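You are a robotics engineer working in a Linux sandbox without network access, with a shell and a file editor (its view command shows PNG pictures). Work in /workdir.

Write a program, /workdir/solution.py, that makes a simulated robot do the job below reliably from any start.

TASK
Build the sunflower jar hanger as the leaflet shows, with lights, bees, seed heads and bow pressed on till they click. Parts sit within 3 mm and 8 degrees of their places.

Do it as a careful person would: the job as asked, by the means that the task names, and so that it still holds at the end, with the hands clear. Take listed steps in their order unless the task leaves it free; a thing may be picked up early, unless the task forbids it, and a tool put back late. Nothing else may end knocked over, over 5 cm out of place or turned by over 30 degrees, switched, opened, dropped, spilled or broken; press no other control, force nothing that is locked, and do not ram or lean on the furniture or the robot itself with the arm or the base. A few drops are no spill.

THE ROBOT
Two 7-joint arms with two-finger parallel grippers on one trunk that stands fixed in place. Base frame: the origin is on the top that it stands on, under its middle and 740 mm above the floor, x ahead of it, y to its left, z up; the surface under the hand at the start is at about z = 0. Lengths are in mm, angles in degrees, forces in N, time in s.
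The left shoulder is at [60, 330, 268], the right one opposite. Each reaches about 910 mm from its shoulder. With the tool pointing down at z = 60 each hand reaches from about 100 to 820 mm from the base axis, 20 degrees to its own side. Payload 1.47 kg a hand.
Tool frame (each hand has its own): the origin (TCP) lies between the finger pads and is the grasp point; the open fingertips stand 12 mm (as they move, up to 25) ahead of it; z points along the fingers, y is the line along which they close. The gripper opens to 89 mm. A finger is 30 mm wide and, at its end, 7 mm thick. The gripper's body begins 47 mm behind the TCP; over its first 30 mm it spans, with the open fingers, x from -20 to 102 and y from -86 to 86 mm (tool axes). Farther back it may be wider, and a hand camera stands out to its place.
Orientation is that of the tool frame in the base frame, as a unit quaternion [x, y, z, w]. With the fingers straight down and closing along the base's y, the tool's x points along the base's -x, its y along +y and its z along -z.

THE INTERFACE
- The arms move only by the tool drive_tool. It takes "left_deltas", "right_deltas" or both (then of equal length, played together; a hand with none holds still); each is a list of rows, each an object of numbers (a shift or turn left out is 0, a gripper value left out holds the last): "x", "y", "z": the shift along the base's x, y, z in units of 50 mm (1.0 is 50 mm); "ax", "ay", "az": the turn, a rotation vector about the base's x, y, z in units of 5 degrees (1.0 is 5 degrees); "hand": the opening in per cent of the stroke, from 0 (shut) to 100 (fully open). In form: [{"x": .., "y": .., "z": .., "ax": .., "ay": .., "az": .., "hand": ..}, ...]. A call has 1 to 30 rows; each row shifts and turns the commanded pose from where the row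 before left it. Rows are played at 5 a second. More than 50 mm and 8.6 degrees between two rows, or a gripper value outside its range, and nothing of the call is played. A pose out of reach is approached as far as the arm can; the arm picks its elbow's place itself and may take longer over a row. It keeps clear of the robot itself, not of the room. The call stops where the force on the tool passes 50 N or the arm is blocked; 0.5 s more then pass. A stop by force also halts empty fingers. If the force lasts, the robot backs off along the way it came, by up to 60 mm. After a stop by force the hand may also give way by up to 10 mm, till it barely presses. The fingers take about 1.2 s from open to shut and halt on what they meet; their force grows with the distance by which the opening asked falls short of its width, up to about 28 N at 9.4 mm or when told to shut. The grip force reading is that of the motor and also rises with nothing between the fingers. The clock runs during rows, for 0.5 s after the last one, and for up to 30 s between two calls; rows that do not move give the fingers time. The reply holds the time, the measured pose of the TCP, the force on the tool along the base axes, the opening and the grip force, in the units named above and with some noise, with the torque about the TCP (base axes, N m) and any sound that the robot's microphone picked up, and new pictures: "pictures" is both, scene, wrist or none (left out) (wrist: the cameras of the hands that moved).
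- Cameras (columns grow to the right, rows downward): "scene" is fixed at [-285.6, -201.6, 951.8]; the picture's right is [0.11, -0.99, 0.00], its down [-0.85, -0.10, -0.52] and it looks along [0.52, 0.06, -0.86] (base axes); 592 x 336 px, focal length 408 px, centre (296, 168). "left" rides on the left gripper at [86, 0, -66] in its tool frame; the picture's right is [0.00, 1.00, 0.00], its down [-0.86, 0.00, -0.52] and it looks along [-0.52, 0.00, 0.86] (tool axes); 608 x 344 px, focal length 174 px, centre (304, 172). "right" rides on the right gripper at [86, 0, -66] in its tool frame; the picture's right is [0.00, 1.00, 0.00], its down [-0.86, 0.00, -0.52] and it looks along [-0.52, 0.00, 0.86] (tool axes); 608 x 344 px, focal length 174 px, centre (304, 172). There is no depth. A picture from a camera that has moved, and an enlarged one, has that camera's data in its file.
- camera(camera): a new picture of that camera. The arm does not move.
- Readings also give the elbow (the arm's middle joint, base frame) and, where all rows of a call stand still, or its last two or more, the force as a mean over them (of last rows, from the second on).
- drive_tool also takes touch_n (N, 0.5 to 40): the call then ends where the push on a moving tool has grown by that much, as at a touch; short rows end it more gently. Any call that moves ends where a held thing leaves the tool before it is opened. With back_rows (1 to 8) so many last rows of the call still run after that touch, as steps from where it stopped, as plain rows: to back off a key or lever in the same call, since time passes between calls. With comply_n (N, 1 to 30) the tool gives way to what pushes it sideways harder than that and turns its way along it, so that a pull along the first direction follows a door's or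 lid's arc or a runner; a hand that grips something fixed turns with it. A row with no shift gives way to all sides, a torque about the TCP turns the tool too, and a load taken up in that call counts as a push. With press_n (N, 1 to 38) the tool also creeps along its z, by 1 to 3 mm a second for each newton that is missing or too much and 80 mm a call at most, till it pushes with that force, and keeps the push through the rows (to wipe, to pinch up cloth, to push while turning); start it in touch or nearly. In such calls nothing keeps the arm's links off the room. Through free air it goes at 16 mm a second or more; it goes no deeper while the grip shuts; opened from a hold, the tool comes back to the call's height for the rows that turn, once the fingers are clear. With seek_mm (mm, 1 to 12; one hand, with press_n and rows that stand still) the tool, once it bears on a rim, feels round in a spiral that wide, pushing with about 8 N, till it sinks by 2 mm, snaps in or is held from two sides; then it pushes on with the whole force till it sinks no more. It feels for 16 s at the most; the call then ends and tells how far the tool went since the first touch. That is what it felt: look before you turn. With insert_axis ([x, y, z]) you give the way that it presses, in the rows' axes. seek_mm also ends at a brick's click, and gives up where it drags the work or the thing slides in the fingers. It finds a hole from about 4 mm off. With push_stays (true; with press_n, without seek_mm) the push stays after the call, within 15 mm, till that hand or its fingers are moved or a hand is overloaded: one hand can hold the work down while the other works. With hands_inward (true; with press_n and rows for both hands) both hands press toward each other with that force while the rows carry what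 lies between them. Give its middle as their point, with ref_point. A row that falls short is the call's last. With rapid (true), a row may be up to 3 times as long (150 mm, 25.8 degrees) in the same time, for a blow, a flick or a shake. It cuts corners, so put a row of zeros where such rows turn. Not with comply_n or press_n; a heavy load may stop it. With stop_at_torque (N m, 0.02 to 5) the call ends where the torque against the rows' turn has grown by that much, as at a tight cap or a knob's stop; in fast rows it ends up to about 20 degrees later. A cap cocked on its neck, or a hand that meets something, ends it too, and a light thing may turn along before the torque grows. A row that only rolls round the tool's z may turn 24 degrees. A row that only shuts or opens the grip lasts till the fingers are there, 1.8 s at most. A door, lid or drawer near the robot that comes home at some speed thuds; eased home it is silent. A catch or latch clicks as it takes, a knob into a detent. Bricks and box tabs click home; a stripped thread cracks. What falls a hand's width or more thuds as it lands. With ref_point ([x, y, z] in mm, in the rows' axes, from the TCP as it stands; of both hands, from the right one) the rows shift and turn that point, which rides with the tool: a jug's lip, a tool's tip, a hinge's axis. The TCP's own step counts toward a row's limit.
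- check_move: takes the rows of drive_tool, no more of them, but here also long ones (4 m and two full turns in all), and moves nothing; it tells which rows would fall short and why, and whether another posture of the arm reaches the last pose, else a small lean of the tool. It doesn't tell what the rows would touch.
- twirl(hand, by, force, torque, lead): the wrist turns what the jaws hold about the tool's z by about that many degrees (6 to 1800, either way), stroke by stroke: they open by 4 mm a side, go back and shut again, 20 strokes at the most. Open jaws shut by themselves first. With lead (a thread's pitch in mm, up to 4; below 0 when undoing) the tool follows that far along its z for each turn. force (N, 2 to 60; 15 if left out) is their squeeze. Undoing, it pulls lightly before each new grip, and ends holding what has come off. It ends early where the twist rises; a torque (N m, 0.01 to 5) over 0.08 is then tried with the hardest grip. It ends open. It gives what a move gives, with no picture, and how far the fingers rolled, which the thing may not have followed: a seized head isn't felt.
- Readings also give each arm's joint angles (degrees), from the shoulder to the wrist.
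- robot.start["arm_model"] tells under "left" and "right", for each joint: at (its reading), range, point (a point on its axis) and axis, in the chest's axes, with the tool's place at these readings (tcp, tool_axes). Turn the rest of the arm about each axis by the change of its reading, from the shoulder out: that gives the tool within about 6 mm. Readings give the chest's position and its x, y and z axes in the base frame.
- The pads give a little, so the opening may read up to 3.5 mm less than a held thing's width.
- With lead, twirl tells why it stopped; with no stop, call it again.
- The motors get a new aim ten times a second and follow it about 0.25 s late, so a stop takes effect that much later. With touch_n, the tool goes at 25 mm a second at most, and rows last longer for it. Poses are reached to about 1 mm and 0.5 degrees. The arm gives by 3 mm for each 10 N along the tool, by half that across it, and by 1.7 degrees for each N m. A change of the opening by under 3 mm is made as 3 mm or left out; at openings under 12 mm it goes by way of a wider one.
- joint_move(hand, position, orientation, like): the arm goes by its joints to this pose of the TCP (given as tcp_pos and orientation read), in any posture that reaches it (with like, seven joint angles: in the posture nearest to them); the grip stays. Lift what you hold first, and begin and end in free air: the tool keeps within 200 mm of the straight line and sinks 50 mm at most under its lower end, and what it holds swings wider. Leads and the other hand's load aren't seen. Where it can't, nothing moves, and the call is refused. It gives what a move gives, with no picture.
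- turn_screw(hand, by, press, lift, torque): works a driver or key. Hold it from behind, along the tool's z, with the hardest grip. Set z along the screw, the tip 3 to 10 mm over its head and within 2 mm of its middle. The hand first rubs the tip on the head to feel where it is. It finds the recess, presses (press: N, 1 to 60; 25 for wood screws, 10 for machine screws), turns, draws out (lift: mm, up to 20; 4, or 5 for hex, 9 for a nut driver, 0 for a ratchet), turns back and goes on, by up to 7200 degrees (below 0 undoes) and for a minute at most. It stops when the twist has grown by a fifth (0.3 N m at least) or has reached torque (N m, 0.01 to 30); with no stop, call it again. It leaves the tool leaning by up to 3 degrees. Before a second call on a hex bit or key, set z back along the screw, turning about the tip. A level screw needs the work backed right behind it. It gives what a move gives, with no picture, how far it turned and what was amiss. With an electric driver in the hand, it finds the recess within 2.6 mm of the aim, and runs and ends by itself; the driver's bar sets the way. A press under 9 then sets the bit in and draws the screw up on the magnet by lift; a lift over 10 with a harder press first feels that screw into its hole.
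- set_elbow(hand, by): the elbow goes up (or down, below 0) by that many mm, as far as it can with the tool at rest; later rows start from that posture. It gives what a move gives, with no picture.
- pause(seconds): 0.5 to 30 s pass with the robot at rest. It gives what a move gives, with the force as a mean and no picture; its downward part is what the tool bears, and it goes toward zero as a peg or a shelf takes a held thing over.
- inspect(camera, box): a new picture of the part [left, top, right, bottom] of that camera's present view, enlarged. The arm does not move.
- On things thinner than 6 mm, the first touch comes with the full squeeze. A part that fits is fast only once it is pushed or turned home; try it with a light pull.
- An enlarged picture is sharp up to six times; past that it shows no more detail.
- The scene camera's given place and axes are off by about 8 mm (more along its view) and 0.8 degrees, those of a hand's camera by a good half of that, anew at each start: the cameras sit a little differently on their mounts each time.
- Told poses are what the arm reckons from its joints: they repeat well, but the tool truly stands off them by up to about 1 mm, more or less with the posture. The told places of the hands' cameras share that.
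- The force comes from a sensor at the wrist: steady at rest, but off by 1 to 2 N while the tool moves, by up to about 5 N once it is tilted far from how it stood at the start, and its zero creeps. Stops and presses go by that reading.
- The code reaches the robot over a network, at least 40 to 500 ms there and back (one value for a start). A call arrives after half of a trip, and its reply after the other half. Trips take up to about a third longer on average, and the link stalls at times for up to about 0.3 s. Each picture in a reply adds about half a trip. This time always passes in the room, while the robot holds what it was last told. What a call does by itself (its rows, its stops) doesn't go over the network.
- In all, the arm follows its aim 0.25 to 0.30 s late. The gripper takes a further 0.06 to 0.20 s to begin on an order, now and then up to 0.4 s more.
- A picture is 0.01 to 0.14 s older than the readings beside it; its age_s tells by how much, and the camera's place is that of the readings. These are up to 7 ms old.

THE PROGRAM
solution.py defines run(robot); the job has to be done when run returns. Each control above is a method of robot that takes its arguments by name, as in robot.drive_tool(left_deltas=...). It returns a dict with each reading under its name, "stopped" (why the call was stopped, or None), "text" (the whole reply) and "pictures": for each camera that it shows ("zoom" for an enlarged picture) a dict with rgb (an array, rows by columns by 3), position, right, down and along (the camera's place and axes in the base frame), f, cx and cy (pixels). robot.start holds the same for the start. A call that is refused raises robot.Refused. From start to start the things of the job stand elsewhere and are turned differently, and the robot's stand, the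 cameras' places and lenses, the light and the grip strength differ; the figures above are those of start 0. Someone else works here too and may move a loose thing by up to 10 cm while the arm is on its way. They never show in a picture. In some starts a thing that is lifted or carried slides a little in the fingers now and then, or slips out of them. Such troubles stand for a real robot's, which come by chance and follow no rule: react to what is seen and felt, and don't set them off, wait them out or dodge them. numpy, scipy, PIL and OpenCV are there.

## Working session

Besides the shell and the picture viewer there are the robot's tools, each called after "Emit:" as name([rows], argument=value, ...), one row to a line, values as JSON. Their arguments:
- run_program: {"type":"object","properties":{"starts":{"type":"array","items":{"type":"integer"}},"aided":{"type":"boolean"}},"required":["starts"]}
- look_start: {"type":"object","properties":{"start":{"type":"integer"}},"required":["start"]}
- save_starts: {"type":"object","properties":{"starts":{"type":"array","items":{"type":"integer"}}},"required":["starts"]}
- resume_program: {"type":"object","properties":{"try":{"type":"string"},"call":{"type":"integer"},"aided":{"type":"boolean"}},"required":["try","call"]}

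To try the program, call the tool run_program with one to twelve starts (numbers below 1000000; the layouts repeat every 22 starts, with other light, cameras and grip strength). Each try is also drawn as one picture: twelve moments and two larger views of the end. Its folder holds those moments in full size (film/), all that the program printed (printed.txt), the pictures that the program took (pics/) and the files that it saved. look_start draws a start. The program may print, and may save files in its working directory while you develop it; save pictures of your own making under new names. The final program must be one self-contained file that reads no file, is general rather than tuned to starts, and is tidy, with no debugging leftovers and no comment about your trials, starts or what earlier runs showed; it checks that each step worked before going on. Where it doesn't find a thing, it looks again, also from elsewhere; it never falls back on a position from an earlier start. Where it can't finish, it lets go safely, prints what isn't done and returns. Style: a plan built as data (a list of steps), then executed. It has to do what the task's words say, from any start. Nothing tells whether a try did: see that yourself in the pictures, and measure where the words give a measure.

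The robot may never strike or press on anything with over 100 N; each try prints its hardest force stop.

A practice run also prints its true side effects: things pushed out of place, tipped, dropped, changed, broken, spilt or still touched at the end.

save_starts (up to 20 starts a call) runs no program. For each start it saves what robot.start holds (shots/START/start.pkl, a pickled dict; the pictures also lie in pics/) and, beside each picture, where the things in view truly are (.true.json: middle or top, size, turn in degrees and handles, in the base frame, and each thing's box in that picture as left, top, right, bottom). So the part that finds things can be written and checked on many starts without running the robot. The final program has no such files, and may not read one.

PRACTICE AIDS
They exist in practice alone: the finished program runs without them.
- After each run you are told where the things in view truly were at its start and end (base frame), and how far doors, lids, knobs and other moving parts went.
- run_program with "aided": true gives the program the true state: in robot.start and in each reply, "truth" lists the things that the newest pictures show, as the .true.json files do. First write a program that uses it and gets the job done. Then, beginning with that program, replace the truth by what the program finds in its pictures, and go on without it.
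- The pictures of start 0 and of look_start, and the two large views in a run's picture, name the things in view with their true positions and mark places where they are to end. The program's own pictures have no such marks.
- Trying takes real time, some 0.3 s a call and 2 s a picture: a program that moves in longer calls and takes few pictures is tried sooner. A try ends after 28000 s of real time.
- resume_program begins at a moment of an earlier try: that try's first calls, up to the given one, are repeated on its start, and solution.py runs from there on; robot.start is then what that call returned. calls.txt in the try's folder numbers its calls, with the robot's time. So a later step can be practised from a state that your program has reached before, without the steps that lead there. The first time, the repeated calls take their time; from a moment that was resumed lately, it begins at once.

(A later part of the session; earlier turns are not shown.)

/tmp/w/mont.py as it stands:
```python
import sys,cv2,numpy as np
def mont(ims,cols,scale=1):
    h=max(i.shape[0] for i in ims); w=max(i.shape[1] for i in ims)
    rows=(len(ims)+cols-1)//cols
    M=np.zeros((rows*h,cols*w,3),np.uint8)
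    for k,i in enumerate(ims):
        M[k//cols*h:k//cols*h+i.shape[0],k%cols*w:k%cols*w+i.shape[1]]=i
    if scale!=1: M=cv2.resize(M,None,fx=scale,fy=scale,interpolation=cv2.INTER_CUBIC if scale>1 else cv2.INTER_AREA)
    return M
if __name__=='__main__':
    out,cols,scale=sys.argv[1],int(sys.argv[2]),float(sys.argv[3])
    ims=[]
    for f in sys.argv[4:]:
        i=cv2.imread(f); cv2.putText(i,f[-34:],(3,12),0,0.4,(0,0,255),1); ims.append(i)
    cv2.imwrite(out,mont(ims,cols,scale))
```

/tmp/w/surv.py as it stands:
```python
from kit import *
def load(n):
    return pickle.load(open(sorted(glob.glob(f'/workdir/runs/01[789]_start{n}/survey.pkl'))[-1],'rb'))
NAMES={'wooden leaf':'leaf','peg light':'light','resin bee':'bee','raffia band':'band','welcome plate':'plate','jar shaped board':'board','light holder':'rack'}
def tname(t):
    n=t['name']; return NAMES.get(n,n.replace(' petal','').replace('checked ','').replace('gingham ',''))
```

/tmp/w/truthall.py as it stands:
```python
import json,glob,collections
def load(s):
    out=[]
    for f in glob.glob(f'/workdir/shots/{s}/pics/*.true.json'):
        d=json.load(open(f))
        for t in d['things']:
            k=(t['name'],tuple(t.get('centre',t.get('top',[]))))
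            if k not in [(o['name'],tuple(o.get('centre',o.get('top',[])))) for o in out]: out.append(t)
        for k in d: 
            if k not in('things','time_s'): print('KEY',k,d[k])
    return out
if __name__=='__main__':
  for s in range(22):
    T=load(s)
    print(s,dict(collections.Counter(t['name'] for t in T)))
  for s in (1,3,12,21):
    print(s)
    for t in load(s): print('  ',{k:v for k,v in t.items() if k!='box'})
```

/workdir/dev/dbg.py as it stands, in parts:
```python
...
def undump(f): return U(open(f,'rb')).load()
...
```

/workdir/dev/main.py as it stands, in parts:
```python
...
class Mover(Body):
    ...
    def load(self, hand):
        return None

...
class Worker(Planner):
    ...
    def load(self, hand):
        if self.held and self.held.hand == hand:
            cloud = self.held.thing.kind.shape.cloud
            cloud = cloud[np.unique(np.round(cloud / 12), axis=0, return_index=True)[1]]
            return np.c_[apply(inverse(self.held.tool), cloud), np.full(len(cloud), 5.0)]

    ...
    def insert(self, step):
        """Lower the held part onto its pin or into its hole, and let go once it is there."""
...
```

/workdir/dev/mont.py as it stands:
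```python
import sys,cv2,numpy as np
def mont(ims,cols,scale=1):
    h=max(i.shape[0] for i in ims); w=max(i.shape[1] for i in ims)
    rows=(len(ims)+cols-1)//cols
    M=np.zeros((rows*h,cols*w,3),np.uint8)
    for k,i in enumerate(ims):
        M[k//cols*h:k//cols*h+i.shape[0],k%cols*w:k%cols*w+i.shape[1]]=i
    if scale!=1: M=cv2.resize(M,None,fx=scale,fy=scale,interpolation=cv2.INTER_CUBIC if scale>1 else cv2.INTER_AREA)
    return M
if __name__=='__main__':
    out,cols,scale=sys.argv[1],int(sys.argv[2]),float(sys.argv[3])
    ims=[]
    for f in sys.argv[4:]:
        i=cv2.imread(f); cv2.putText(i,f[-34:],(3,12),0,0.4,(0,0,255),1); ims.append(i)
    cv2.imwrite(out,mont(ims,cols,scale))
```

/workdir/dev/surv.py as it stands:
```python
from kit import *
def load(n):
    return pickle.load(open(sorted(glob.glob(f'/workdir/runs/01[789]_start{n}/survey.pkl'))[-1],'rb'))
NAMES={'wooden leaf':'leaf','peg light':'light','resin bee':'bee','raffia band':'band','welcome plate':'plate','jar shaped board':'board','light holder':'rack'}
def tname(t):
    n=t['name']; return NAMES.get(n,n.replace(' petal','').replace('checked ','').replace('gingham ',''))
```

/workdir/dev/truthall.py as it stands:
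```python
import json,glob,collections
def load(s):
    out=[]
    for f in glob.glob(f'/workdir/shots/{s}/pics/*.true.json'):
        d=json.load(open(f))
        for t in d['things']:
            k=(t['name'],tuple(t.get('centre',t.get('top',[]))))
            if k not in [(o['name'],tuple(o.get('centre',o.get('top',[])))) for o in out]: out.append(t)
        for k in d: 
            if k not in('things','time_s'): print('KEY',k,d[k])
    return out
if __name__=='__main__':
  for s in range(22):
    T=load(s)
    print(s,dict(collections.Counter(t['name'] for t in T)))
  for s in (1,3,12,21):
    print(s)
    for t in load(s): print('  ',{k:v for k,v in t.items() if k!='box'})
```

```bash
cd /workdir; for s in 14 9; do echo == $s; awk '/STEP bow/{f=1} f' runs/024_start$s/trace.txt | cut -c1-210 | grep -v stock | head -32; done
```

```text
== 14
[1090 1315s] STEP bow real 1474
[1090 1315s]  plan bow cpu0 bow@[186.7, 191.8, 8.0] y-88.3 l0.0 right c3.1 tilt14 open 32 
[1104 1337s]   picked w 15.6
[1109 1343s]   held q0.86 n 1 moved [0.2, -1.5, -1.1, -0.7, 0.0, 1.4] w 16.0 bow@[377.7, -70.9, 50.2] y-90.5 l0.2 
[1110 1343s]   board q0.84 n 1 moved [1.2, -1.7, -0.6] [0.01, -0.01, -0.06]
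[1113 1348s]   lower F 4 left 5.7 off [-0.2, -0.4] F [0.1, 0.3, -0.3]
[1118 1351s]   held q0.95 n 1 moved [0.8, 0.1, -0.7, 1.0, 0.4, -0.8] w 16.0 bow@[378.3, -69.1, 49.4] y-87.7 l0.6 
[1119 1351s]   board q0.85 n 1 moved [0.1, 0.1, 0.3] [-0.0, 0.0, -0.08]
[1122 1355s]   lower F 4 left 8.0 off [0.3, 0.7] F [0.6, 0.4, -0.2]
[1127 1359s]   held q0.78 n 13 moved [-4.9, 1.7, 12.4, 10.9, -0.3, -1.3] w 14.8 bow@[380.2, -66.5, 34.9] y-84.9 l10.4 
[1128 1359s]   board q0.84 n 1 moved [0.1, 0.1, -0.2] [-0.01, 0.0, -0.01]
[1131 1364s]   lower F 4 left -0.4 off [0.6, -0.0] F [0.6, 0.3, 0.1]
[1134 1366s]   sits bow True q0.71 rel [-2.0, 0.1, -0.4, 0.0, -0.4, -3.5] bow@[379.1, -67.3, 30.2] y-92.3 l0.4 
[1141 1377s]   lower F 3 left 3.3 off [0.3, 0.3] F [0.7, 0.2, 0.7]
[1150 1390s]   lower F 3 left 3.5 off [0.4, 0.7] F [0.7, 0.8, -0.2]
[1151 1391s]   PRESS bow ('right', np.float64(-0.20000000000000284)) clicks 0
[1154 1397s]   lower F 3 left 3.3 off [0.2, 0.4] F [1.0, 0.4, -0.1]
[1163 1411s]   lower F 3 left 3.4 off [-0.1, 0.4] F [0.8, 0.5, 0.0]
[1164 1412s]   PRESS bow ('right', np.float64(-0.09999999999999432)) clicks 0
[1167 1418s]   lower F 3 left 3.3 off [0.5, 0.6] F [0.8, 0.7, 0.1]
[1176 1432s]   lower F 3 left 3.2 off [-0.0, 0.2] F [0.8, 1.0, -0.1]
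[1177 1433s]   PRESS bow ('right', np.float64(0.09999999999999432)) clicks 0
[1181 1436s]   board q0.86 n 1 moved [-0.2, -0.0, -0.3] [0.0, -0.0, 0.08]
[1182 1436s]   CHECK bow False q0.52 rel [0.0, 0.3, 0.6, 1.7, 0.9, 2.4] bow@[379.0, -69.3, 30.7] y-86.3 l1.9 
[1182 1436s] PRINT bow: the bow doesn't sit right
[1182 1436s] TROUBLE Trouble the bow doesn't sit right
[1182 1436s]  plan bow cpu0 None
[1198 1440s]  plan bow cpu0 bow@[378.5, -61.8, 30.4] y-83.7 l0.0 right c0.9 tilt0 open 32 
[1210 1462s]   picked w 22.4
[1215 1466s]   held q0.91 n 13 moved [4.9, 0.8, -7.1, -13.6, 6.8, -2.9] w 22.4 bow@[375.2, -68.8, 52.5] y-86.5 l15.0 
[1216 1466s]   board q0.87 n 1 moved [-0.5, 1.0, 0.2] [0.0, -0.01, 0.09]
[1219 1472s]   lower F 4 left 3.9 off [-0.0, -0.2] F [0.4, 0.4, 1.2]
== 9
[1078 1270s] STEP bow real 1453
[1078 1270s]  plan bow cpu0 bow@[260.5, 219.0, 8.0] y-109.3 l0.0 right c0.9 tilt0 open 32 
[1092 1290s]   picked w 16.8
[1097 1296s]   held q1.24 n 1 moved [-0.6, 0.1, -0.2, -1.1, -1.9, -0.5] w 19.5 bow@[406.4, -87.5, 49.0] y-80.9 l2.4 
[1098 1296s]   board q0.87 n 1 moved [-0.9, 0.1, -1.0] [0.04, 0.03, 0.0]
[1101 1301s]   lower F 4 left 1.0 off [-0.0, -0.2] F [0.2, 0.4, 0.9]
[1104 1302s]   sits bow True q1.31 rel [-0.2, -0.3, 2.5, 2.5, 0.8, 0.5] bow@[404.4, -88.1, 32.8] y-80.8 l2.6 
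[1109 1312s]   lower F 3 left 2.1 off [-0.1, -0.1] F [0.4, 0.6, 0.2]
[1113 1317s]   lower F 3 left 1.1 off [0.6, 0.2] F [0.2, 0.5, 0.5]
[1114 1318s]   PRESS bow ('right', np.float64(1.0)) clicks 1
[1118 1321s]   board q0.84 n 1 moved [0.3, 0.1, -0.2] [-0.0, 0.0, 0.0]
[1119 1321s]   CHECK bow True q1.00 rel [0.3, -0.5, 0.8, -0.0, -0.6, -0.5] bow@[404.7, -88.5, 31.1] y-81.8 l0.6 
[1121 1327s] PRINT The jar hanger is built.
[1121 1327s] END real 1523
```

```bash
cd /workdir; grep -nE "^(108[2-7]|1109|111[01]|122[2-9]) " runs/024_start5/log.txt | cut -c1-420; echo; head -c 600 runs/024_start5/log.txt; sed -n 1,80p dev/kit.py
```

```text
1087:1082 1512.4 drive_tool {'left_deltas': (4, {'x': -0.002, 'y': 0.019, 'z': -0.379, 'ax': -0.014, 'ay': 0.008, 'az': -0.151})} [584.1, 293.9, 53.5] q [-11.9, 25.7, 16.6, 115.0, -10.8, 40.9, 45.9] F [-0.8, -0.2, 0.7] w 32.4  
1088:1083 1514.2 drive_tool {'left_deltas': (5, {'x': -0.003, 'y': -0.003, 'z': -0.115, 'ax': 0.005, 'ay': -0.015, 'az': -0.021}), 'touch_n': 4} [583.5, 293.3, 35.7] q [-11.6, 27.5, 16.1, 115.8, -11.6, 37.9, 45.9] F [-0.9, -0.2, 0.3] w 32.4  
1089:1084 1515.8 drive_tool {'left_deltas': (4, {'x': 0.001, 'y': 0.001, 'z': -0.03, 'ax': 0.017, 'ay': 0.021, 'az': 0.018}), 'touch_n': 4} [583.7, 293.5, 31.4] q [-11.2, 28.3, 15.7, 115.3, -11.8, 38.1, 46.6] F [-1.2, 0.2, 0.8] w 32.4  
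1090:1085 1517.4 drive_tool {'left_deltas': (1, {'hand': 16.873})} [583.8, 293.5, 31.6] q [-10.7, 28.2, 15.4, 115.4, -12.4, 38.0, 47.2] F [-0.8, -0.2, 0.7] w 16.4  
1091:1086 1519.1 drive_tool {'left_deltas': (4, {'z': 0.3})} [583.6, 292.8, 91.1] q [-11.8, 21.4, 17.0, 114.1, -8.9, 45.8, 44.7] F [-0.7, -0.3, 0.5] w 15.6 stopped in row 4 (left hand): the held thing left the tool; the comman 
1092:1087 1521.9 pause {'seconds': 2}  
1114:1109 1546.3 drive_tool {'left_deltas': (4, {'x': 0.0, 'y': -0.003, 'z': -0.031, 'ax': -0.02, 'ay': -0.014, 'az': -0.013}), 'touch_n': 4} [578.9, 288.9, 31.1] q [-3.5, 26.7, 8.2, 117.0, -5.7, 36.5, 40.7] F [-0.6, 0.1, 0.1] w 32.0  
1115:1110 1548.2 drive_tool {'left_deltas': (1, {'hand': 16.873})} [578.9, 289.0, 31.2] q [-3.5, 26.7, 8.2, 117.0, -5.7, 36.5, 40.7] F [-0.4, 0.1, 0.3] w 15.6  
1116:1111 1550.0 drive_tool {'left_deltas': (4, {'z': 0.3})} [579.0, 288.7, 91.8] q [-4.0, 19.7, 9.0, 115.7, -3.8, 44.6, 39.5] F [-0.7, 0.0, 0.7] w 14.8 stopped in row 4 (left hand): the held thing left the tool; the comman 
1227:1222 1681.4 drive_tool {'left_deltas': (5, {'x': 0.004, 'y': 0.002, 'z': -0.112, 'ax': 0.005, 'ay': 0.009, 'az': -0.0}), 'touch_n': 4} [581.1, 278.1, 36.7] q [-1.5, 26.5, 7.4, 116.1, -5.3, 37.5, 41.0] F [-0.6, -0.2, 0.8] w 32.0  
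1228:1223 1683.0 drive_tool {'left_deltas': (4, {'x': -0.003, 'y': 0.0, 'z': -0.037, 'ax': 0.005, 'ay': 0.009, 'az': -0.0}), 'touch_n': 4} [580.2, 278.5, 30.6] q [-1.3, 27.3, 7.2, 115.9, -5.5, 37.5, 41.2] F [-0.9, -0.1, 0.7] w 32.0  
1229:1224 1684.9 drive_tool {'left_deltas': (1, {'hand': 16.873})} [580.2, 278.4, 30.7] q [-1.3, 27.3, 7.2, 115.9, -5.5, 37.5, 41.2] F [-0.6, -0.4, 0.8] w 15.2  
1230:1225 1686.5 drive_tool {'left_deltas': (4, {'z': 0.3})} [580.3, 278.4, 90.9] q [-1.7, 20.5, 7.9, 114.5, -3.9, 45.6, 40.1] F [-0.3, 0.3, 0.5] w 16.0  
1231:1226 1688.9 joint_move {'hand': 'left', 'position': [405.6, -59.6, 113.4], 'like': [75.1, 20.0, -28.6, 113.8, 12.5, 49.4, 39.1]} [405.8, -59.8, 113.9] q [72.6, 19.8, -26.0, 113.5, 11.3, 49.7, 39.9] F [-0.5, -0.7, 0.7] w 16.0  
1232:1227 1692.1 drive_tool {'left_deltas': (3, {'x': -0.001, 'y': 0.001, 'z': -0.283, 'ax': -0.018, 'ay': -0.009, 'az': -0.001}), 'touch_n': 8} [405.1, -58.7, 70.6] q [71.0, 23.8, -23.9, 115.9, 14.1, 43.1, 37.9] F [-1.0, 0.0, 0.5] w 19.2  
1233:1228 1693.3 pause {'seconds': 0.5}  
1234:1229 None camera {'camera': 'left'}  

1 6.6 joint_move {'hand': 'right', 'position': [276.2, -512.9, 488.6], 'like': [-0.7, -33.6, -21.0, 100.3, -13.4, 109.4, -139.2]} [276.1, -513.0, 488.5] q [0.5, -33.9, -21.6, 100.2, -13.7, 109.6, -138.7] F [0.1, 0.2, -0.3] w 88.8  
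2 8.9 joint_move {'hand': 'right', 'position': [114.9, -535.1, 588.3], 'like': [-75.0, -25.0, 0.0, 75.0, 0.0, 130.0, -139.2]} [115.4, -535.3, 588.3] q [-69.8, -25.0, -2.4, 75.0, -1.2, 130.0, -137.0] F [0.0, -0.2, 0.0] w 88.8  
3 11.3 joint_move {'hand': 'left', 'position': [373.9, -194.9, 155.8], 'like': [48.3, 36.6, 5.1, 78.6, 17.9, 72.3, -114.0]} [374.2, -195.0, 1import sys,pickle,time,glob,os; sys.path.insert(0,'/workdir/dev')
from main import *
import truthall
from mont import mont
np.set_printoptions(suppress=True,linewidth=200,precision=2)
def pack(p):
    return dict(jpg=cv2.imencode('.jpg',p.rgb,[cv2.IMWRITE_JPEG_QUALITY,96,cv2.IMWRITE_JPEG_SAMPLING_FACTOR,cv2.IMWRITE_JPEG_SAMPLING_FACTOR_444])[1],hid=cv2.imencode('.png',p.hidden)[1],camera=p.camera,f=p.f,centre=p.centre,hand=p.hand,tool=p.tool,opening=p.opening,white=p.white)
def unpack(d):
    return Picture(cv2.imdecode(d['jpg'],1),d['camera'],d['f'],d['centre'],d['hand'],d['tool'],d['opening'],d['white'],cv2.imdecode(d['hid'],0))
def overlay(p,things,scale=1,margin=10,crop=True):
    q=p.crop(np.vstack([t.points for t in things]),margin,1e9) if crop else p
    if q is None: return np.zeros((10,10,3),np.uint8)
    im=cv2.resize(q.rgb[...,::-1],None,fx=scale,fy=scale,interpolation=cv2.INTER_CUBIC if scale>=1 else cv2.INTER_AREA)
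    for t in things:
        for a in edges(q,t.kind.shape,t.pose,2.5)[1]: cv2.circle(im,tuple(np.int32(((a+0.5)*scale-0.5)*16)),10,(255,0,255),-1,cv2.LINE_AA,4)
    return im
class Fake:
    Refused=Exception
    def __init__(s,n): s.start=pickle.load(open(f'/workdir/shots/{n}/start.pkl','rb'))
class Logged:
    "wraps the robot: writes every call to log.txt"
    def __init__(s,robot): s.r=robot; s.start=robot.start; s.Refused=robot.Refused; s.f=open('log.txt','w'); s.n=0; s.truth={}
    def __getattr__(s,name):
        def f(**k):
            short={a:(np.round(b,1).tolist() if a in('position','like') else (len(b),{x:round(y,3) for x,y in b[0].items() if y}) if 'deltas' in a else b) for a,b in k.items() if a!='orientation'}
            try: r=getattr(s.r,name)(**k)
            except s.Refused as e: print('REFUSED',name,short,e,file=s.f,flush=True); raise
            s.n+=1; h=k.get('hand') or ('left' if 'left_deltas' in k else 'right' if 'right_deltas' in k else None)
            print(s.n,r.get('t'),name,short,*([r[h+'_tcp_pos'],'q',r[h+'_joint angles'],'F',r[h+'_wrist_force'],'w',r[h+'_grip_width']] if h else []),(r.get('stopped') or '')[:70],r.get('heard',''),file=s.f,flush=True)
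            if name in('camera','inspect'):
                for t in r.get('truth',[]): s.truth[(t['name'],*t.get('centre',[]))]=t
            return r
        return f
```

```bash
cd /workdir; ls runs/024_start5/ov | tail -32 | tr '\n' ' '; echo; ls runs/024_start14/ov | awk -F_ '$1>1090' | head -20 | tr '\n' ' '; cat dev/mont.py; python3 - <<'E'
import json,glob
for f in glob.glob('/workdir/shots/5/pics/*scene*.true.json'):
    d=json.load(open(f))
    for t in (d if isinstance(d,list) else d['things']):
        if 'bow' in t['name']: print(t)
E
ls runs/013*; grep -n "hand" runs/013*/log.txt | tail -12 | cut -c1-250
```

```text
1014_sits.jpg 1030_board.jpg 1031_check.jpg 1037_stock.jpg 1048_held.jpg 1049_board.jpg 1055_sits.jpg 1070_board.jpg 1071_check.jpg 1080_stock.jpg 1099_stock.jpg 1105_stock.jpg 1128_stock.jpg 1134_stock.jpg 1157_stock.jpg 1163_stock.jpg 1188_stock.jpg 1194_stock.jpg 1213_stock.jpg 1219_stock.jpg 1230_held.jpg 1231_board.jpg 1239_held.jpg 1240_board.jpg 1246_sits.jpg 1251_held.jpg 1252_board.jpg 1260_held.jpg 1261_board.jpg 1267_sits.jpg 1284_board.jpg 1285_check.jpg 
1098_stock.jpg 1109_held.jpg 1110_board.jpg 1118_held.jpg 1119_board.jpg 1127_held.jpg 1128_board.jpg 1134_sits.jpg 1181_board.jpg 1182_check.jpg 1198_stock.jpg 1204_stock.jpg 1215_held.jpg 1216_board.jpg 1224_held.jpg 1225_board.jpg 1233_held.jpg 1234_board.jpg 1242_held.jpg 1243_board.jpg import sys,cv2,numpy as np
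def mont(ims,cols,scale=1):
    h=max(i.shape[0] for i in ims); w=max(i.shape[1] for i in ims)
    rows=(len(ims)+cols-1)//cols
    M=np.zeros((rows*h,cols*w,3),np.uint8)
    for k,i in enumerate(ims):
        M[k//cols*h:k//cols*h+i.shape[0],k%cols*w:k%cols*w+i.shape[1]]=i
    if scale!=1: M=cv2.resize(M,None,fx=scale,fy=scale,interpolation=cv2.INTER_CUBIC if scale>1 else cv2.INTER_AREA)
    return M
if __name__=='__main__':
    out,cols,scale=sys.argv[1],int(sys.argv[2]),float(sys.argv[3])
    ims=[]
    for f in sys.argv[4:]:
        i=cv2.imread(f); cv2.putText(i,f[-34:],(3,12),0,0.4,(0,0,255),1); ims.append(i)
    cv2.imwrite(out,mont(ims,cols,scale))
calls.txt
film
film.png
log.pkl
o01_table.png
o02_gripped.png
o03_lifted.png
o04_above.png
o05_board.png
o06_seated.png
o07_table.png
o08_gripped.png
o09_lifted.png
o10_above.png
o11_board.png
o12_seated.png
o13_table.png
o14_gripped.png
o15_lifted.png
o16_above.png
o17_board.png
o18_seated.png
o19_seated.png
o20_table.png
o21_gripped.png
o22_lifted.png
pics
printed.txt
solution.pygrep: runs/013*/log.txt: No such file or directory
```

```bash
cd /workdir; python3 - <<'E'
import cv2,sys
sys.path.insert(0,'dev')
from mont import mont
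fs=['024_start5/ov/1230_held','024_start5/ov/1246_sits','024_start5/ov/1285_check','024_start14/ov/1109_held','024_start14/ov/1118_held','024_start14/ov/1127_held','024_start14/ov/1134_sits','024_start14/ov/1182_check','024_start5/ov/1080_stock']
ims=[]
for f in fs:
    i=cv2.imread('runs/'+f+'.jpg'); k=min(500/i.shape[1],330/i.shape[0]); ims.append(cv2.resize(i,None,fx=k,fy=k,interpolation=cv2.INTER_AREA))
cv2.imwrite('v/a.png',mont(ims,3))
E
cat runs/013*/printed.txt | grep -i -A12 bow | head -50 | cut -c1-200; grep -l -i bow shots/5/pics/*.json; python3 -c "
import json,glob
for f in glob.glob('/workdir/shots/*/pics/*.true.json')[:12]:
    d=json.load(open(f)); d=d if isinstance(d,list) else d.get('things',d)
    for t in d:
        if 'bow' in str(t.get('name')): print(t); raise SystemExit
"
```

```text
pick bow [1.37 1.67]
   table [ 0.24 -0.25 -0.07 -0.01 -0.02  0.65] found 0.52
     err [ 0.09  0.21  0.46 -0.25 -0.06  0.45] None
     err [ 0.09 -0.29 -0.54  0.22 -0.26 -0.2 ] None
    down t 364.3 [265.4 154.   30.6] F [0.3, 0.2, 0.2] T [-0.05, 0.05, 0.02] w 33.6 0.0 []
    shut t 365.9 [265.4 153.9  30.6] F [0.0, 0.0, 0.3] T [-0.02, 0.02, 0.02] w 12.2 27.6 []
   gripped [ 0.56  0.97  0.48  1.31 -0.29  0.95] found 0.21
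   nominal->gripped [-0.74 -0.83 -1.03  0.51 -1.57 -1.15]
    up t 369.1 [265.  153.7  91.4] F [0.1, 0.1, 0.0] T [-0.02, 0.02, 0.01] w 12.2 28.3 []
   lifted [ 0.64  1.1  -1.22  0.85  3.    2.78] found 0.34
bring [1.52]
   above [-1.65 -0.22 -0.79  0.61 -1.74 -2.66] found 0.57
   board [ 0.87 -0.36 -0.51  0.07 -0.08 -0.13] 0.66 target [337.94 -68.06  22.64]
```

View /workdir/v/a.png

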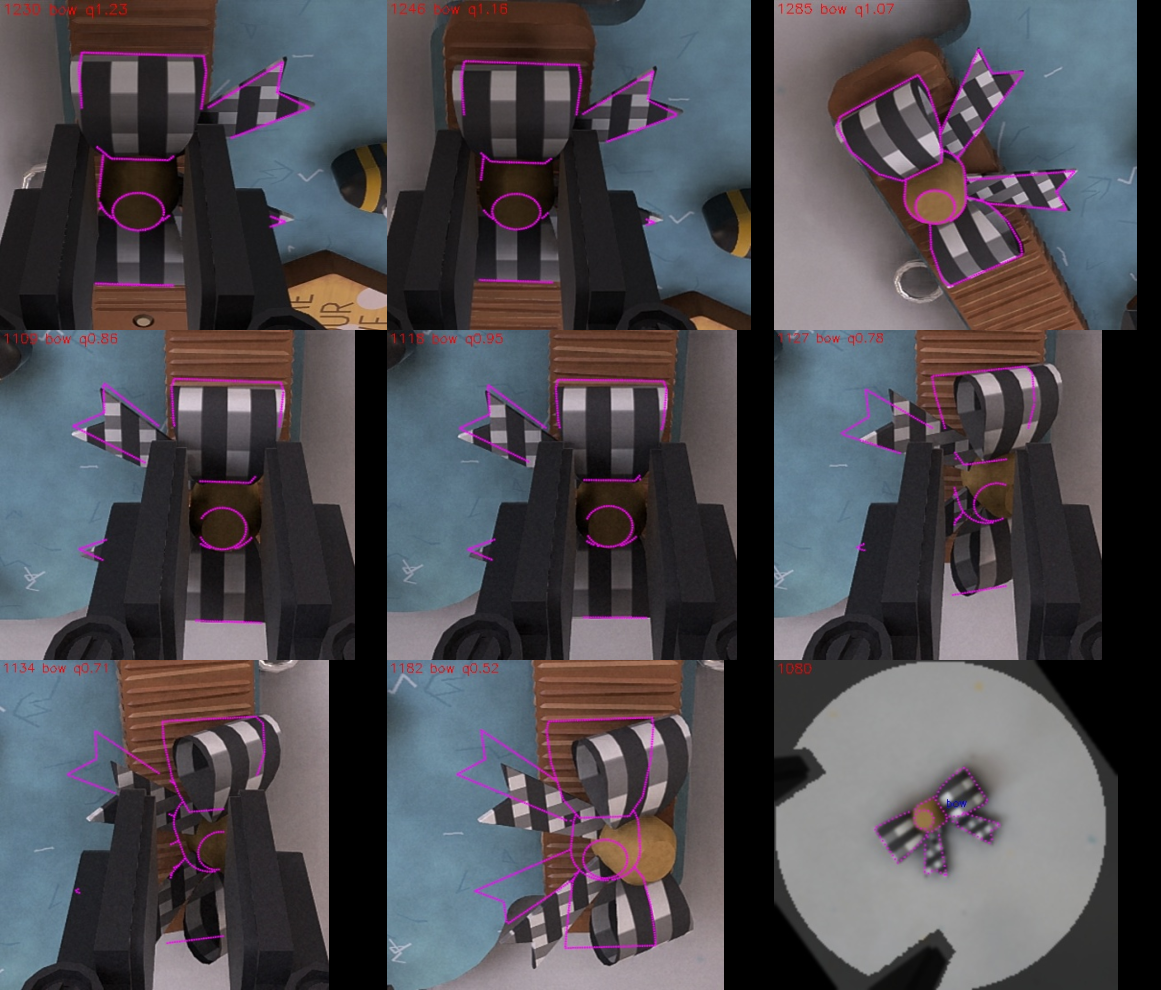

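```bash
cd /workdir; cat runs/013*/printed.txt | awk '/pick bow/{f=1} f' | tail -n +12 | cut -c1-200 | head -40; python3 - <<'E'
import sys; sys.path.insert(0,'dev')
from dbg import *
for f in ['024_start14/st/1098_stock','024_start5/st/1285_check','024_start14/st/1182_check','024_start14/st/1109_held','024_start5/st/1230_held']:
    d=undump('runs/'+f+'.pkl'); print(f,[t for t in d['truth'] if 'bow' in t['name']], len(d['truth']))
E
grep -n "class Picture" -A110 dev/src/40_picture.py | cut -d- -f2- | head -120
```

```text
   above [-1.65 -0.22 -0.79  0.61 -1.74 -2.66] found 0.57
   board [ 0.87 -0.36 -0.51  0.07 -0.08 -0.13] 0.66 target [337.94 -68.06  22.64]
   board [ 0.95 -0.28 -0.42  0.01 -0.02  0.04] 0.57 target [337.63 -68.03  22.85]
   board [ 0.88 -0.35 -0.52  0.08 -0.08 -0.11] 0.64 target [337.91 -68.06  22.64]
     err [ 0.47 -0.07  0.4   0.14 -0.03  0.23] None
     err [-0.83  0.03 -0.3  -0.21 -0.02 -0.11] None
    in t 384.9 [337.3 -67.5  59.7] F [0.0, 0.5, 0.5] T [-0.06, 0.0, 0.02] w 18.5 27.4 ["stopped in row 5 (left hand): the force on the tool changed by as much as was asked; the commanded pose now lies
     off [-0.73  0.03  5.   -0.09 -0.02 -0.11]
    open t 386.2 [337.5 -66.6  59.7] F [-0.3, 0.1, 0.2] T [-0.03, -0.05, 0.02] w 29.7 0.2 []
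   seated [-0.63  0.17  1.59 -0.09  2.06 -1.84] found 0.54
    touch t 394.3 [338.6 -68.7  64.9] F [0.0, 0.0, 0.4] T [-0.01, 0.01, 0.02] w 0.0 21.6 ["stopped in row 4 (left hand): the force on the tool changed by as much as was asked; the commanded pose now l
      tip above P 1.7219404173880122
      HEARD snap drive_tool 396.8
    press None t 396.8 [338.8 -69.6  63.2] F [-2.2, 2.7, 37.8] T [0.07, 0.14, 0.05] w 0.0 22.1 ['heard: snap']
       [ 0.87 -1.53 -5.98 -0.03 -0.69 -0.09] tip above P 0.021940417388009337
   seated [-0.87 -1.05  1.49  0.94  1.75 -0.86] found 0.54
pick small orange petal ring [0.62 0.76 0.9  1.04 1.19 1.32 1.46 1.6  2.09 0.88 0.45 0.42 0.44 0.48]
   table [ 0.29  1.04 -0.93  0.02  0.02 -0.05] found 0.83
     err [ 0.24 -0.18  0.11  0.24 -0.09 -0.03] None
    down t 416.1 [ 326.2 -693.9   30.2] F [0.1, -0.3, 0.4] T [0.06, 0.0, 0.0] w 35.7 0.0 []
    shut t 417.7 [ 326.3 -693.9   30.4] F [0.1, -0.4, 0.4] T [0.06, -0.01, 0.01] w 23.4 27.4 []
   gripped [ 0.13  0.04 -0.91  0.06 -0.04  0.03] found 0.81
   nominal->gripped [ 0.38  0.27  1.22  0.16  0.2  -0.06]
    up t 421.7 [ 326.3 -693.5   90.5] F [0.2, -0.3, -0.2] T [0.06, 0.0, 0.0] w 23.4 28.1 []
   lifted [ 0.13 -0.15 -0.18  0.33  0.04 -0.06] found 0.77
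bring [4.59 4.59 4.63 4.66 4.7  4.71 4.84  inf 5.29 4.87 4.91 5.   4.77 4.62]
real 118.52300906181335 sim 422.9
Traceback (most recent call last):
  File "solution.py", line 26, in run
    d.put(h,sh,H,flat(90,-32,22),31,24,np.arange(14)*360/14); d.shift(h,[0,0,40])
    ~~~~~^^^^^^^^^^^^^^^^^^^^^^^^^^^^^^^^^^^^^^^^^^^^^^^^^^^
  File "/workdir/dev/exp2.py", line 104, in put
    seat,H=s.bring(h,sh,H,place,above,turns)
           ~~~~~~~^^^^^^^^^^^^^^^^^^^^^^^^^^
  File "/workdir/dev/exp2.py", line 47, in bring
    s.travel(h,q[k]); s.move(h,raised(goals[k],10))
024_start14/st/1098_stock [] 16
024_start5/st/1285_check [] 16
024_start14/st/1182_check [] 16
024_start14/st/1109_held [] 16
024_start5/st/1230_held [] 16
4:class Picture:
    """A picture with its camera's pose (x right, y down, z along the view)."""
    rgb: np.ndarray
    camera: np.ndarray
    f: float
    centre: np.ndarray
    hand: str = None
    tool: np.ndarray = None
    opening: float = STROKE
    white: np.ndarray = None
    hidden: np.ndarray = None
    gloom: float = 1.0  # share of the usual light that may be left in the shadows

    def __post_init__(self):
        if self.hidden is None:
            self.hidden = np.zeros(self.rgb.shape[:2], np.uint8)

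    @cached_property
    def colours(self):
        """The colours as shares of the table's."""
        return blur(self.rgb, 0.7) / np.float32(self.white)

    def crop(self, points, margin, finest):
        """The part round the points, with no more than finest pixels per mm; None if it shows none of them."""
        pixels = self.project(points)
        ahead = pixels[:, 0] > -1e4
        if not ahead.any():
            return None
        scale = np.median(self.scale(points[ahead]))
        low = np.maximum(pixels[ahead].min(0) - margin * scale - 8, 0).astype(int)
        high = np.minimum(pixels[ahead].max(0) + margin * scale + 8, self.hidden.shape[::-1]).astype(int)
        k = min(finest / scale, 1.0)
        if (high - low).min() * k < 12:
            return None
        rgb, hidden = (cv2.resize(a[low[1]:high[1], low[0]:high[0]], None, fx=k, fy=k, interpolation=how)
                       for a, how in ((self.rgb, cv2.INTER_AREA), (self.hidden, cv2.INTER_NEAREST)))
        return replace(self, rgb=rgb, hidden=hidden, f=self.f * k, centre=(self.centre - low + 0.5) * k - 0.5)

    def from_above(self, low, high, z=6.0, step=1.0):
        """The same view as a map of the level z between two corners, with step mm to the pixel."""
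        eye, size = self.camera[:3, 3], np.int32((np.asarray(high) - low) / step)
        top = replace(self, camera=pose(eye, about(0, 180.0)), f=(eye[2] - z) / step,
                      centre=np.array([eye[0] - low[0], high[1] - eye[1]]) / step)
        source = self.crop(top.at_height(box((0, 0, 0), (*size, 0))[:, :2], z), 1e4, 2 / step) or self
        warp = source.matrix() @ inverse(top.matrix())
        top.rgb, top.hidden = (cv2.warpPerspective(a, warp, size, flags=how | cv2.WARP_INVERSE_MAP, borderValue=1)
                               for a, how in ((source.rgb, cv2.INTER_LINEAR), (source.hidden, cv2.INTER_NEAREST)))
        return top

    def matrix(self):
        """Turns a direction in the base's axes into a pixel."""
        return np.array([[self.f, 0, self.centre[0]], [0, self.f, self.centre[1]], [0, 0, 1]]) @ self.camera[:3, :3].T

    def project(self, points):
        p = apply(inverse(self.camera), points)
        pixels = self.f * p[..., :2] / np.maximum(p[..., 2:], 1e-3) + self.centre
        return np.where(p[..., 2:] > 5, pixels, -1e4)

    def rays(self, pixels):
        d = (np.asarray(pixels, float) - self.centre) / self.f
        return np.concatenate([d, np.ones(d.shape[:-1] + (1,))], -1) @ self.camera[:3, :3].T

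    def at_height(self, pixels, z):
        d, eye = self.rays(pixels), self.camera[:3, 3]
        return eye + d * (z - eye[2]) / np.minimum(d[..., 2:], -1e-3)

    def scale(self, points):
        """Pixels per mm at these points."""
        return self.f / np.maximum(apply(inverse(self.camera), points)[..., 2], 10.0)

    def shows(self, pixels, border=2):
        """Whether the pixels lie in the picture and aren't hidden by the robot."""
        h, w = self.hidden.shape
        u, v = pixels[..., 0], pixels[..., 1]
        inside = (u > border) & (u < w - 1 - border) & (v > border) & (v < h - 1 - border)
        return inside & (self.hidden[np.clip(v, 0, h - 1).astype(int), np.clip(u, 0, w - 1).astype(int)] == 0)

    def hide(self, points):
        """Mark the outline of a convex body as hiding what lies behind it."""
        p = apply(inverse(self.camera), points)
        if p[:, 2].max() > 20:
            pixels = self.f * p[:, :2] / np.maximum(p[:, 2:], 8.0) + self.centre
            cv2.fillConvexPoly(self.hidden, cv2.convexHull(np.clip(pixels, -2e4, 2e4).astype(np.int32)), 1)

    def hide_fingers(self, margin):
        tip, y = fingertip(self.opening), self.opening / 2
        for s in (-1, 1):
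            for x, y0, y1, z0, z1 in ((15, y, y + 7, tip - 40, tip), (9, y, y + 12, tip - 45, tip - 14),
                                      (16, y + 2, y + 20, tip - 56, tip - 38), (17, y + 8, y + 42, -80, tip - 50)):
                self.hide(apply(self.tool, box((-x, min(s * y0, s * y1), z0), (x, max(s * y0, s * y1), z1), margin)))
        self.hide(apply(self.tool, box((-20, -45, -75), (20, 45, -47), margin)))

    def hide_balls(self, balls):
        for ball in balls:
            self.hide(ball[:3] + ball[3] * SPHERE)


def box(low, high, margin=0.0):
    return np.array([[x, y, z] for x in (low[0] - margin, high[0] + margin)
                     for y in (low[1] - margin, high[1] + margin) for z in (low[2] - margin, high[2] + margin)], float)


SPHERE = unit(np.array([[x, y, z] for x in (-1, 0, 1) for y in (-1, 0, 1) for z in (-1, 0, 1) if x or y or z], float))


def sample(image, pixels):
    """The image's values at these pixels, whatever the shape of their array."""
    grid = np.float32(pixels).reshape(-1, 2)
    padded = np.resize(grid, (len(grid) // 1024 + 1, 1024, 2))
    values = cv2.remap(image, padded, None, cv2.INTER_LINEAR, borderMode=cv2.BORDER_REPLICATE)
    return values.reshape((-1,) + image.shape[2:])[:len(grid)].reshape(pixels.shape[:-1] + image.shape[2:])
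```

```bash
cd /workdir; python3 - <<'E'
import pickle
L=pickle.load(open('runs/013_start'+__import__('glob').glob('runs/013_*')[0].split('start')[1]+'/log.pkl','rb'))
print(type(L),len(L)); 
for e in L:
    r=e if isinstance(e,dict) else e[-1]
    try:
        t=r.get('t')
    except: print(e); break
    if t and 364<t<387: print(e[0] if not isinstance(e,dict) else list(e)[:3],t,r.get('left_tcp_pos'),r.get('left_grip_width'),r.get('left_grip_force'))
E
grep -nE "^(109[0-9]|110[0-9]|111[0-4]) " runs/024_start9/log.txt | grep -v -e camera -e inspect | sed 's/q \[[^]]*\]//' | cut -c1-220 | head -12;  grep -nE "^(104[4-6]|105[5-8]|106[9]|107[0-9]) " runs/024_start16/log.txt | grep -v -e camera -e inspect | sed 's/q \[[^]]*\]//' | cut -c1-220
```

```text
<class 'list'> 22
1093:1090 1287.4 drive_tool {'right_deltas': (4, {'x': -0.005, 'y': -0.002, 'z': -0.033, 'ax': -0.006, 'ay': 0.009, 'az': -0.01}), 'touch_n': 4} [259.6, 227.8, 31.0]  F [0.4, 0.5, 0.1] w 31.9  
1094:1091 1288.6 drive_tool {'right_deltas': (1, {'hand': 16.873})} [259.7, 227.8, 31.2]  F [0.3, 0.6, 0.2] w 17.2  
1095:1092 1290.2 drive_tool {'right_deltas': (4, {'z': 0.3})} [259.9, 227.6, 91.2]  F [0.5, 0.7, -0.2] w 16.8  
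1096:1093 1292.4 joint_move {'hand': 'right', 'position': [404.9, -78.2, 114.8], 'like': [21.8, 1.9, 14.3, 135.0, -0.3, 43.5, -152.5]} [404.9, -78.7, 115.2]  F [0.5, 0.6, 0.0] w 16.8  
1097:1094 1294.7 drive_tool {'right_deltas': (3, {'x': 0.0, 'y': 0.003, 'z': -0.283, 'ax': -0.007, 'ay': -0.008, 'az': 0.004}), 'touch_n': 8} [405.1, -77.6, 72.1]  F [0.4, 0.5, 0.0] w 18.9  
1098:1095 1295.8 pause {'seconds': 0.5}  
1102:1099 1297.7 drive_tool {'right_deltas': (4, {'x': -0.007, 'y': -0.001, 'z': -0.067, 'ax': -0.134, 'ay': 0.197, 'az': -0.046})} [404.3, -77.4, 65.9]  F [0.4, 0.7, 0.0] w 19.5  
1103:1100 1298.9 drive_tool {'right_deltas': (3, {'x': 0.003, 'y': -0.005, 'z': -0.075, 'ax': -0.006, 'ay': -0.022, 'az': -0.0})} [404.4, -78.4, 61.5]  F [0.4, 0.6, -0.1] w 19.5  
1104:1101 1301.2 drive_tool {'right_deltas': (9, {'z': -0.028}), 'touch_n': 4} [404.4, -77.9, 54.7]  F [0.2, 0.4, 0.9] w 19.5 stopped in row 8 (right hand): the force on the tool changed by as muc 
1105:1102 1302.3 pause {'seconds': 0.5}  
1108:1105 1303.8 drive_tool {'right_deltas': (1, {'hand': 31.496})} [404.4, -77.8, 54.6]  F [0.4, 0.7, -0.1] w 27.5  
1109:1106 1305.2 drive_tool {'right_deltas': (4, {'z': 0.3})} [404.3, -77.8, 114.2]  F [0.4, 0.7, -0.1] w 27.5  
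1047:1044 1348.8 drive_tool {'right_deltas': (5, {'x': 0.002, 'y': 0.0, 'z': -0.112, 'ax': 0.001, 'ay': 0.009, 'az': 0.007}), 'touch_n': 4} [251.6, 92.2, 39.1]  F [-0.5, 0.1, 0.4] w 32.6  
1048:1045 1350.2 drive_tool {'right_deltas': (4, {'x': -0.002, 'y': -0.002, 'z': -0.034, 'ax': -0.006, 'ay': -0.03, 'az': 0.006}), 'touch_n': 4} [252.1, 92.0, 34.5]  F [-0.4, 0.2, 0.8] w 32.6  
1049:1046 1352.5 drive_tool {'right_deltas': (1, {'hand': 16.873})} [251.0, 92.1, 34.2]  F [-0.3, 0.5, 0.8] w 21.5 stopped in row 1 (right hand): the held thing left the tool; the comma 
1058:1055 1363.2 drive_tool {'right_deltas': (4, {'x': -0.046, 'y': 0.025, 'z': -0.382, 'ax': 0.001, 'ay': 0.014, 'az': 0.408})} [246.2, 94.2, 55.7]  F [-0.4, 0.2, 0.5] w 32.6  
1059:1056 1365.0 drive_tool {'right_deltas': (5, {'x': 0.007, 'y': 0.003, 'z': -0.111, 'ax': 0.005, 'ay': 0.003, 'az': -0.012}), 'touch_n': 4} [247.6, 95.1, 39.4]  F [-0.6, 0.2, 0.5] w 32.6  
1060:1057 1366.5 drive_tool {'right_deltas': (4, {'x': -0.002, 'y': -0.003, 'z': -0.036, 'ax': 0.005, 'ay': 0.003, 'az': -0.012}), 'touch_n': 4} [247.8, 94.6, 34.0]  F [-0.4, 0.2, 0.7] w 32.6  
1061:1058 1368.6 drive_tool {'right_deltas': (1, {'hand': 16.873})} [247.0, 94.8, 33.9]  F [-0.5, -0.1, 0.9] w 16.3 stopped in row 1 (right hand): the held thing left the tool; the comma 
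1072:1069 1382.3 drive_tool {'right_deltas': (4, {'x': 0.001, 'y': -0.004, 'z': -0.033, 'ax': 0.004, 'ay': 0.003, 'az': -0.009}), 'touch_n': 4} [242.1, 96.8, 34.2]  F [-0.1, 0.2, 0.7] w 31.4  
1073:1070 1383.6 drive_tool {'right_deltas': (1, {'hand': 16.873})} [242.1, 96.8, 34.2]  F [-0.4, 0.1, 0.8] w 15.2  
1074:1071 1385.1 drive_tool {'right_deltas': (4, {'z': 0.3})} [241.9, 96.1, 94.3]  F [-0.5, 0.3, 0.4] w 15.2  
1075:1072 1387.8 joint_move {'hand': 'right', 'position': [277.3, -329.1, 116.8], 'like': [-3.2, -30.3, 3.2, 162.5, 2.2, 61.9, -0.1]} [277.1, -329.2, 117.2]  F [1.1, -0.5, 0.2] w 15.2  
1076:1073 1390.2 drive_tool {'right_deltas': (3, {'x': 0.001, 'y': 0.001, 'z': -0.283, 'ax': 0.005, 'ay': 0.001, 'az': 0.005}), 'touch_n': 8} [277.1, -329.2, 74.7]  F [0.9, -0.8, 0.3] w 15.9  
1077:1074 1391.3 pause {'seconds': 0.5}  
1081:1078 1393.5 drive_tool {'right_deltas': (4, {'x': 0.004, 'y': 0.012, 'z': -0.06, 'ax': -0.374, 'ay': 0.183, 'az': -0.099})} [277.9, -327.7, 68.4]  F [1.0, -0.6, 0.1] w 15.9  
1082:1079 1394.8 drive_tool {'right_deltas': (3, {'x': -0.007, 'y': -0.009, 'z': -0.061, 'ax': 0.004, 'ay': 0.028, 'az': -0.038})} [278.0, -328.6, 65.2]  F [1.0, -0.5, 0.0] w 15.9  
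```

```bash
cd /workdir; grep -E "^(110[3-9]|11[12][0-9]) " runs/024_start14/log.txt | grep -v -e camera -e inspect -e pause | sed 's/q \[[^]]*\]//; s/stopped in row/SR/' | cut -c1-230; grep -E "^(12[34][0-9]) " runs/024_start5/log.txt | grep -v -e camera -e inspect -e pause | sed 's/q \[[^]]*\]//; s/stopped in row/SR/' | cut -c1-230
```

```text
1103 1335.2 drive_tool {'right_deltas': (1, {'hand': 16.873})} [186.7, 203.8, 34.4]  F [0.4, 0.5, -0.2] w 15.6  
1104 1336.6 drive_tool {'right_deltas': (4, {'z': 0.3})} [186.2, 204.3, 94.5]  F [0.5, 0.4, -0.4] w 15.6  
1105 1339.1 joint_move {'hand': 'right', 'position': [379.5, -56.9, 117.5], 'like': [29.9, 7.8, 7.1, 125.5, 8.0, 58.5, -149.2]} [379.6, -55.9, 117.6]  F [0.9, 0.6, -0.4] w 15.6  
1106 1342.2 drive_tool {'right_deltas': (3, {'x': -0.0, 'y': -0.006, 'z': -0.281, 'ax': 0.007, 'ay': 0.005, 'az': -0.013}), 'touch_n': 8} [379.5, -58.1, 75.6]  F [0.5, 0.2, -0.6] w 16.0  
1111 1345.3 drive_tool {'right_deltas': (4, {'x': 0.011, 'y': 0.012, 'z': -0.078, 'ax': -0.021, 'ay': 0.005, 'az': 0.173})} [380.9, -56.4, 68.0]  F [0.6, 0.5, -0.7] w 16.0  
1112 1346.5 drive_tool {'right_deltas': (3, {'x': -0.005, 'y': -0.007, 'z': -0.075, 'ax': -0.06, 'ay': 0.005, 'az': 0.001})} [380.5, -57.1, 64.2]  F [0.4, 0.3, -0.3] w 16.0  
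1113 1348.0 drive_tool {'right_deltas': (9, {'z': -0.03}), 'touch_n': 4} [380.4, -57.2, 61.4]  F [0.1, 0.3, -0.3] w 16.0 SR 4 (right hand): the force on the tool changed by as muc 
1114 1348.8 drive_tool {'right_deltas': (1, {'z': 0.127})} [380.4, -57.2, 67.6]  F [0.5, 0.2, -0.8] w 16.0  
1115 1349.7 drive_tool {'right_deltas': (1, {'x': 0.005, 'y': 0.009, 'z': 0.123, 'ax': 0.035, 'ay': -0.061, 'az': 0.014}), 'touch_n': 8} [380.2, -57.0, 73.9]  F [0.3, 0.3, -0.5] w 16.0  
1120 1352.8 drive_tool {'right_deltas': (4, {'x': 0.005, 'y': -0.006, 'z': -0.066, 'ax': 0.052, 'ay': -0.034, 'az': -0.111})} [381.4, -57.6, 67.5]  F [0.3, 0.4, -0.9] w 16.0  
1121 1354.0 drive_tool {'right_deltas': (3, {'x': -0.004, 'y': 0.007, 'z': -0.076, 'ax': 0.034, 'ay': -0.021, 'az': -0.029})} [381.1, -56.7, 63.7]  F [0.6, 0.1, -0.6] w 16.0  
1122 1355.2 drive_tool {'right_deltas': (9, {'z': -0.03}), 'touch_n': 4} [381.5, -56.5, 63.2]  F [0.6, 0.4, -0.2] w 16.0 SR 3 (right hand): the force on the tool changed by as muc 
1123 1356.6 drive_tool {'right_deltas': (1, {'z': 0.08})} [381.5, -56.3, 67.8]  F [0.7, 0.0, 0.0] w 14.8  
1124 1357.5 drive_tool {'right_deltas': (1, {'x': -0.006, 'y': -0.019, 'z': 0.108, 'ax': -0.058, 'ay': 0.046, 'az': -0.018}), 'touch_n': 8} [380.6, -57.6, 72.9]  F [0.5, 0.3, -0.4] w 14.8  
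1129 1360.9 drive_tool {'right_deltas': (5, {'x': -0.016, 'y': -0.064, 'z': 0.042, 'ax': 0.697, 'ay': 0.033, 'az': -0.261})} [378.1, -67.1, 78.8]  F [0.2, 0.1, -0.5] w 14.8  
1232 1695.8 drive_tool {'left_deltas': (3, {'x': 0.007, 'y': -0.016, 'z': -0.076, 'ax': 0.089, 'ay': -0.335, 'az': 0.335})} [405.4, -60.2, 67.5]  F [-0.3, -0.5, 0.0] w 19.2  
1233 1697.4 drive_tool {'left_deltas': (4, {'x': 0.0, 'y': 0.007, 'z': -0.042, 'ax': -0.001, 'ay': 0.016, 'az': 0.019})} [405.6, -59.2, 63.0]  F [-0.5, -0.2, 0.7] w 19.2  
1234 1699.1 drive_tool {'left_deltas': (9, {'z': -0.029}), 'touch_n': 4} [405.3, -59.7, 59.0]  F [-0.8, 0.0, 0.7] w 19.2 SR 5 (left hand): the force on the tool changed by as much 
1235 1700.1 drive_tool {'left_deltas': (1, {'z': 0.156})} [405.5, -59.3, 67.2]  F [-0.2, -0.2, 0.6] w 19.2  
1236 1701.1 drive_tool {'left_deltas': (1, {'x': -0.001, 'y': -0.004, 'z': 0.112, 'ax': -0.001, 'ay': 0.032, 'az': -0.055}), 'touch_n': 8} [405.3, -59.2, 72.4]  F [-0.4, 0.0, 0.6] w 19.2  
1241 1705.0 drive_tool {'left_deltas': (4, {'x': 0.001, 'y': -0.002, 'z': -0.054, 'ax': -0.03, 'ay': -0.003, 'az': 0.043})} [405.7, -59.7, 67.7]  F [-0.5, -0.1, 0.8] w 19.2  
1242 1706.6 drive_tool {'left_deltas': (4, {'x': -0.002, 'y': 0.003, 'z': -0.044, 'ax': 0.016, 'ay': -0.014, 'az': -0.002})} [405.6, -59.6, 62.3]  F [-0.4, -0.4, 1.1] w 19.2  
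1243 1708.5 drive_tool {'left_deltas': (9, {'z': -0.027}), 'touch_n': 4} [405.1, -59.9, 58.4]  F [-0.9, 0.1, 0.8] w 19.2 SR 6 (left hand): the force on the tool changed by as much 
1247 1711.6 drive_tool {'left_deltas': (2, {'z': 0.084})} [405.0, -59.4, 67.3]  F [-0.6, -0.2, 0.4] w 19.2  
1248 1712.6 drive_tool {'left_deltas': (1, {'x': 0.009, 'y': 0.001, 'z': 0.11, 'ax': 0.032, 'ay': -0.027, 'az': -0.004}), 'touch_n': 8} [405.9, -59.8, 72.6]  F [-0.6, 0.1, 0.5] w 19.2  
```

```bash
cd /workdir; cat > dev/lows.py <<'E'
import sys,glob,re
from collections import defaultdict
R=defaultdict(list)
for run in sys.argv[1:]:
  for d in sorted(glob.glob(f'/workdir/runs/{run}_start*')):
    step=None; cur=[]; ins=False
    for l in open(d+'/trace.txt'):
        m=re.match(r'\[(\d+) (\d+)s\] +(.*)',l)
        if not m: continue
        t=m[3]
        if t.startswith('STEP'):
            step=t[5:t.index(' real')]; cur=[]; R[step].append(cur)
        if t.startswith('board'): ins=True
        if t.startswith(('plan','sits')): ins=False
        if ins and t.startswith(('lower F 4','lower F 8')): cur.append(('+' if 'F 8 left' in t else '')+t.split()[4])
for k,v in R.items(): print(f'{k:18s}',' | '.join(' '.join(c) for c in v))
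E
python3 dev/lows.py 024;  grep -E "^(108[0-4]) " runs/024_start16/log.txt | grep -v -e camera -e inspect -e pause | sed 's/q \[[^]]*\]//; s/stopped in row/SR/' | cut -c1-230
```

```text
leaf 1             -0.7 | -0.6 | -0.6 | -0.6
leaf 2             8.3 7.0 8.1 -0.7 | -0.5 | -0.0 | 0.0
leaf 3             7.6 6.9 8.4 -0.5 | -0.6 | -0.6 | -0.8
welcome plate      -0.3 | 0.2 | -0.1 | -0.1
raffia band        -0.0 | 0.3 | -0.4 | -0.1
bee 1              1.6 | 1.3 | 1.2 | 1.6
bee 2              1.3 | 1.5 | 1.4 | 1.5
bee 3              1.3 | 1.4 | 1.6 | 1.2
light 1            1.5 | 1.9 | 0.9 | 1.6
light 2            6.2 1.1 | 1.1 | 6.1 0.7 | 1.7
light 3            1.5 | 1.1 | 1.3 | 1.8
light 4            1.4 | 1.1 | 1.7 | 1.1
light 5            1.1 | 1.1 | 1.1 | 1.3
large orange ring  -0.7 | 29.0 -0.7 | -0.5 | 28.8 -0.3
small orange ring  -0.6 | -0.7 | -0.8 | 28.0 29.6 28.4 27.9 -1.2
large yellow ring  -0.7 | -0.6 | -0.7 | 17.0 -0.4
small yellow ring  16.6 16.8 18.0 -0.8 | 16.7 -0.7 | -0.8 | -1.5
red seed head      2.1 | 5.0 2.1 | 1.8 | 5.5 2.3
brown seed head    5.3 5.5 2.4 | 5.3 2.4 | 2.2 | 6.0 5.3 5.5 5.8 1.6
bow                5.7 8.0 -0.4 3.9 5.5 5.2 5.5 4.8 5.9 6.8 6.3 | 2.4 | 4.2 3.6 4.8 2.5 | 1.0
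1080 1396.8 drive_tool {'right_deltas': (9, {'z': -0.03}), 'touch_n': 4} [277.6, -328.3, 59.2]  F [0.9, -0.4, 0.0] w 15.9 SR 7 (right hand): the force on the tool changed by as muc 
1084 1399.7 drive_tool {'right_deltas': (1, {'hand': 31.496})} [277.7, -328.3, 59.3]  F [1.1, -0.4, 0.1] w 28.1  
```

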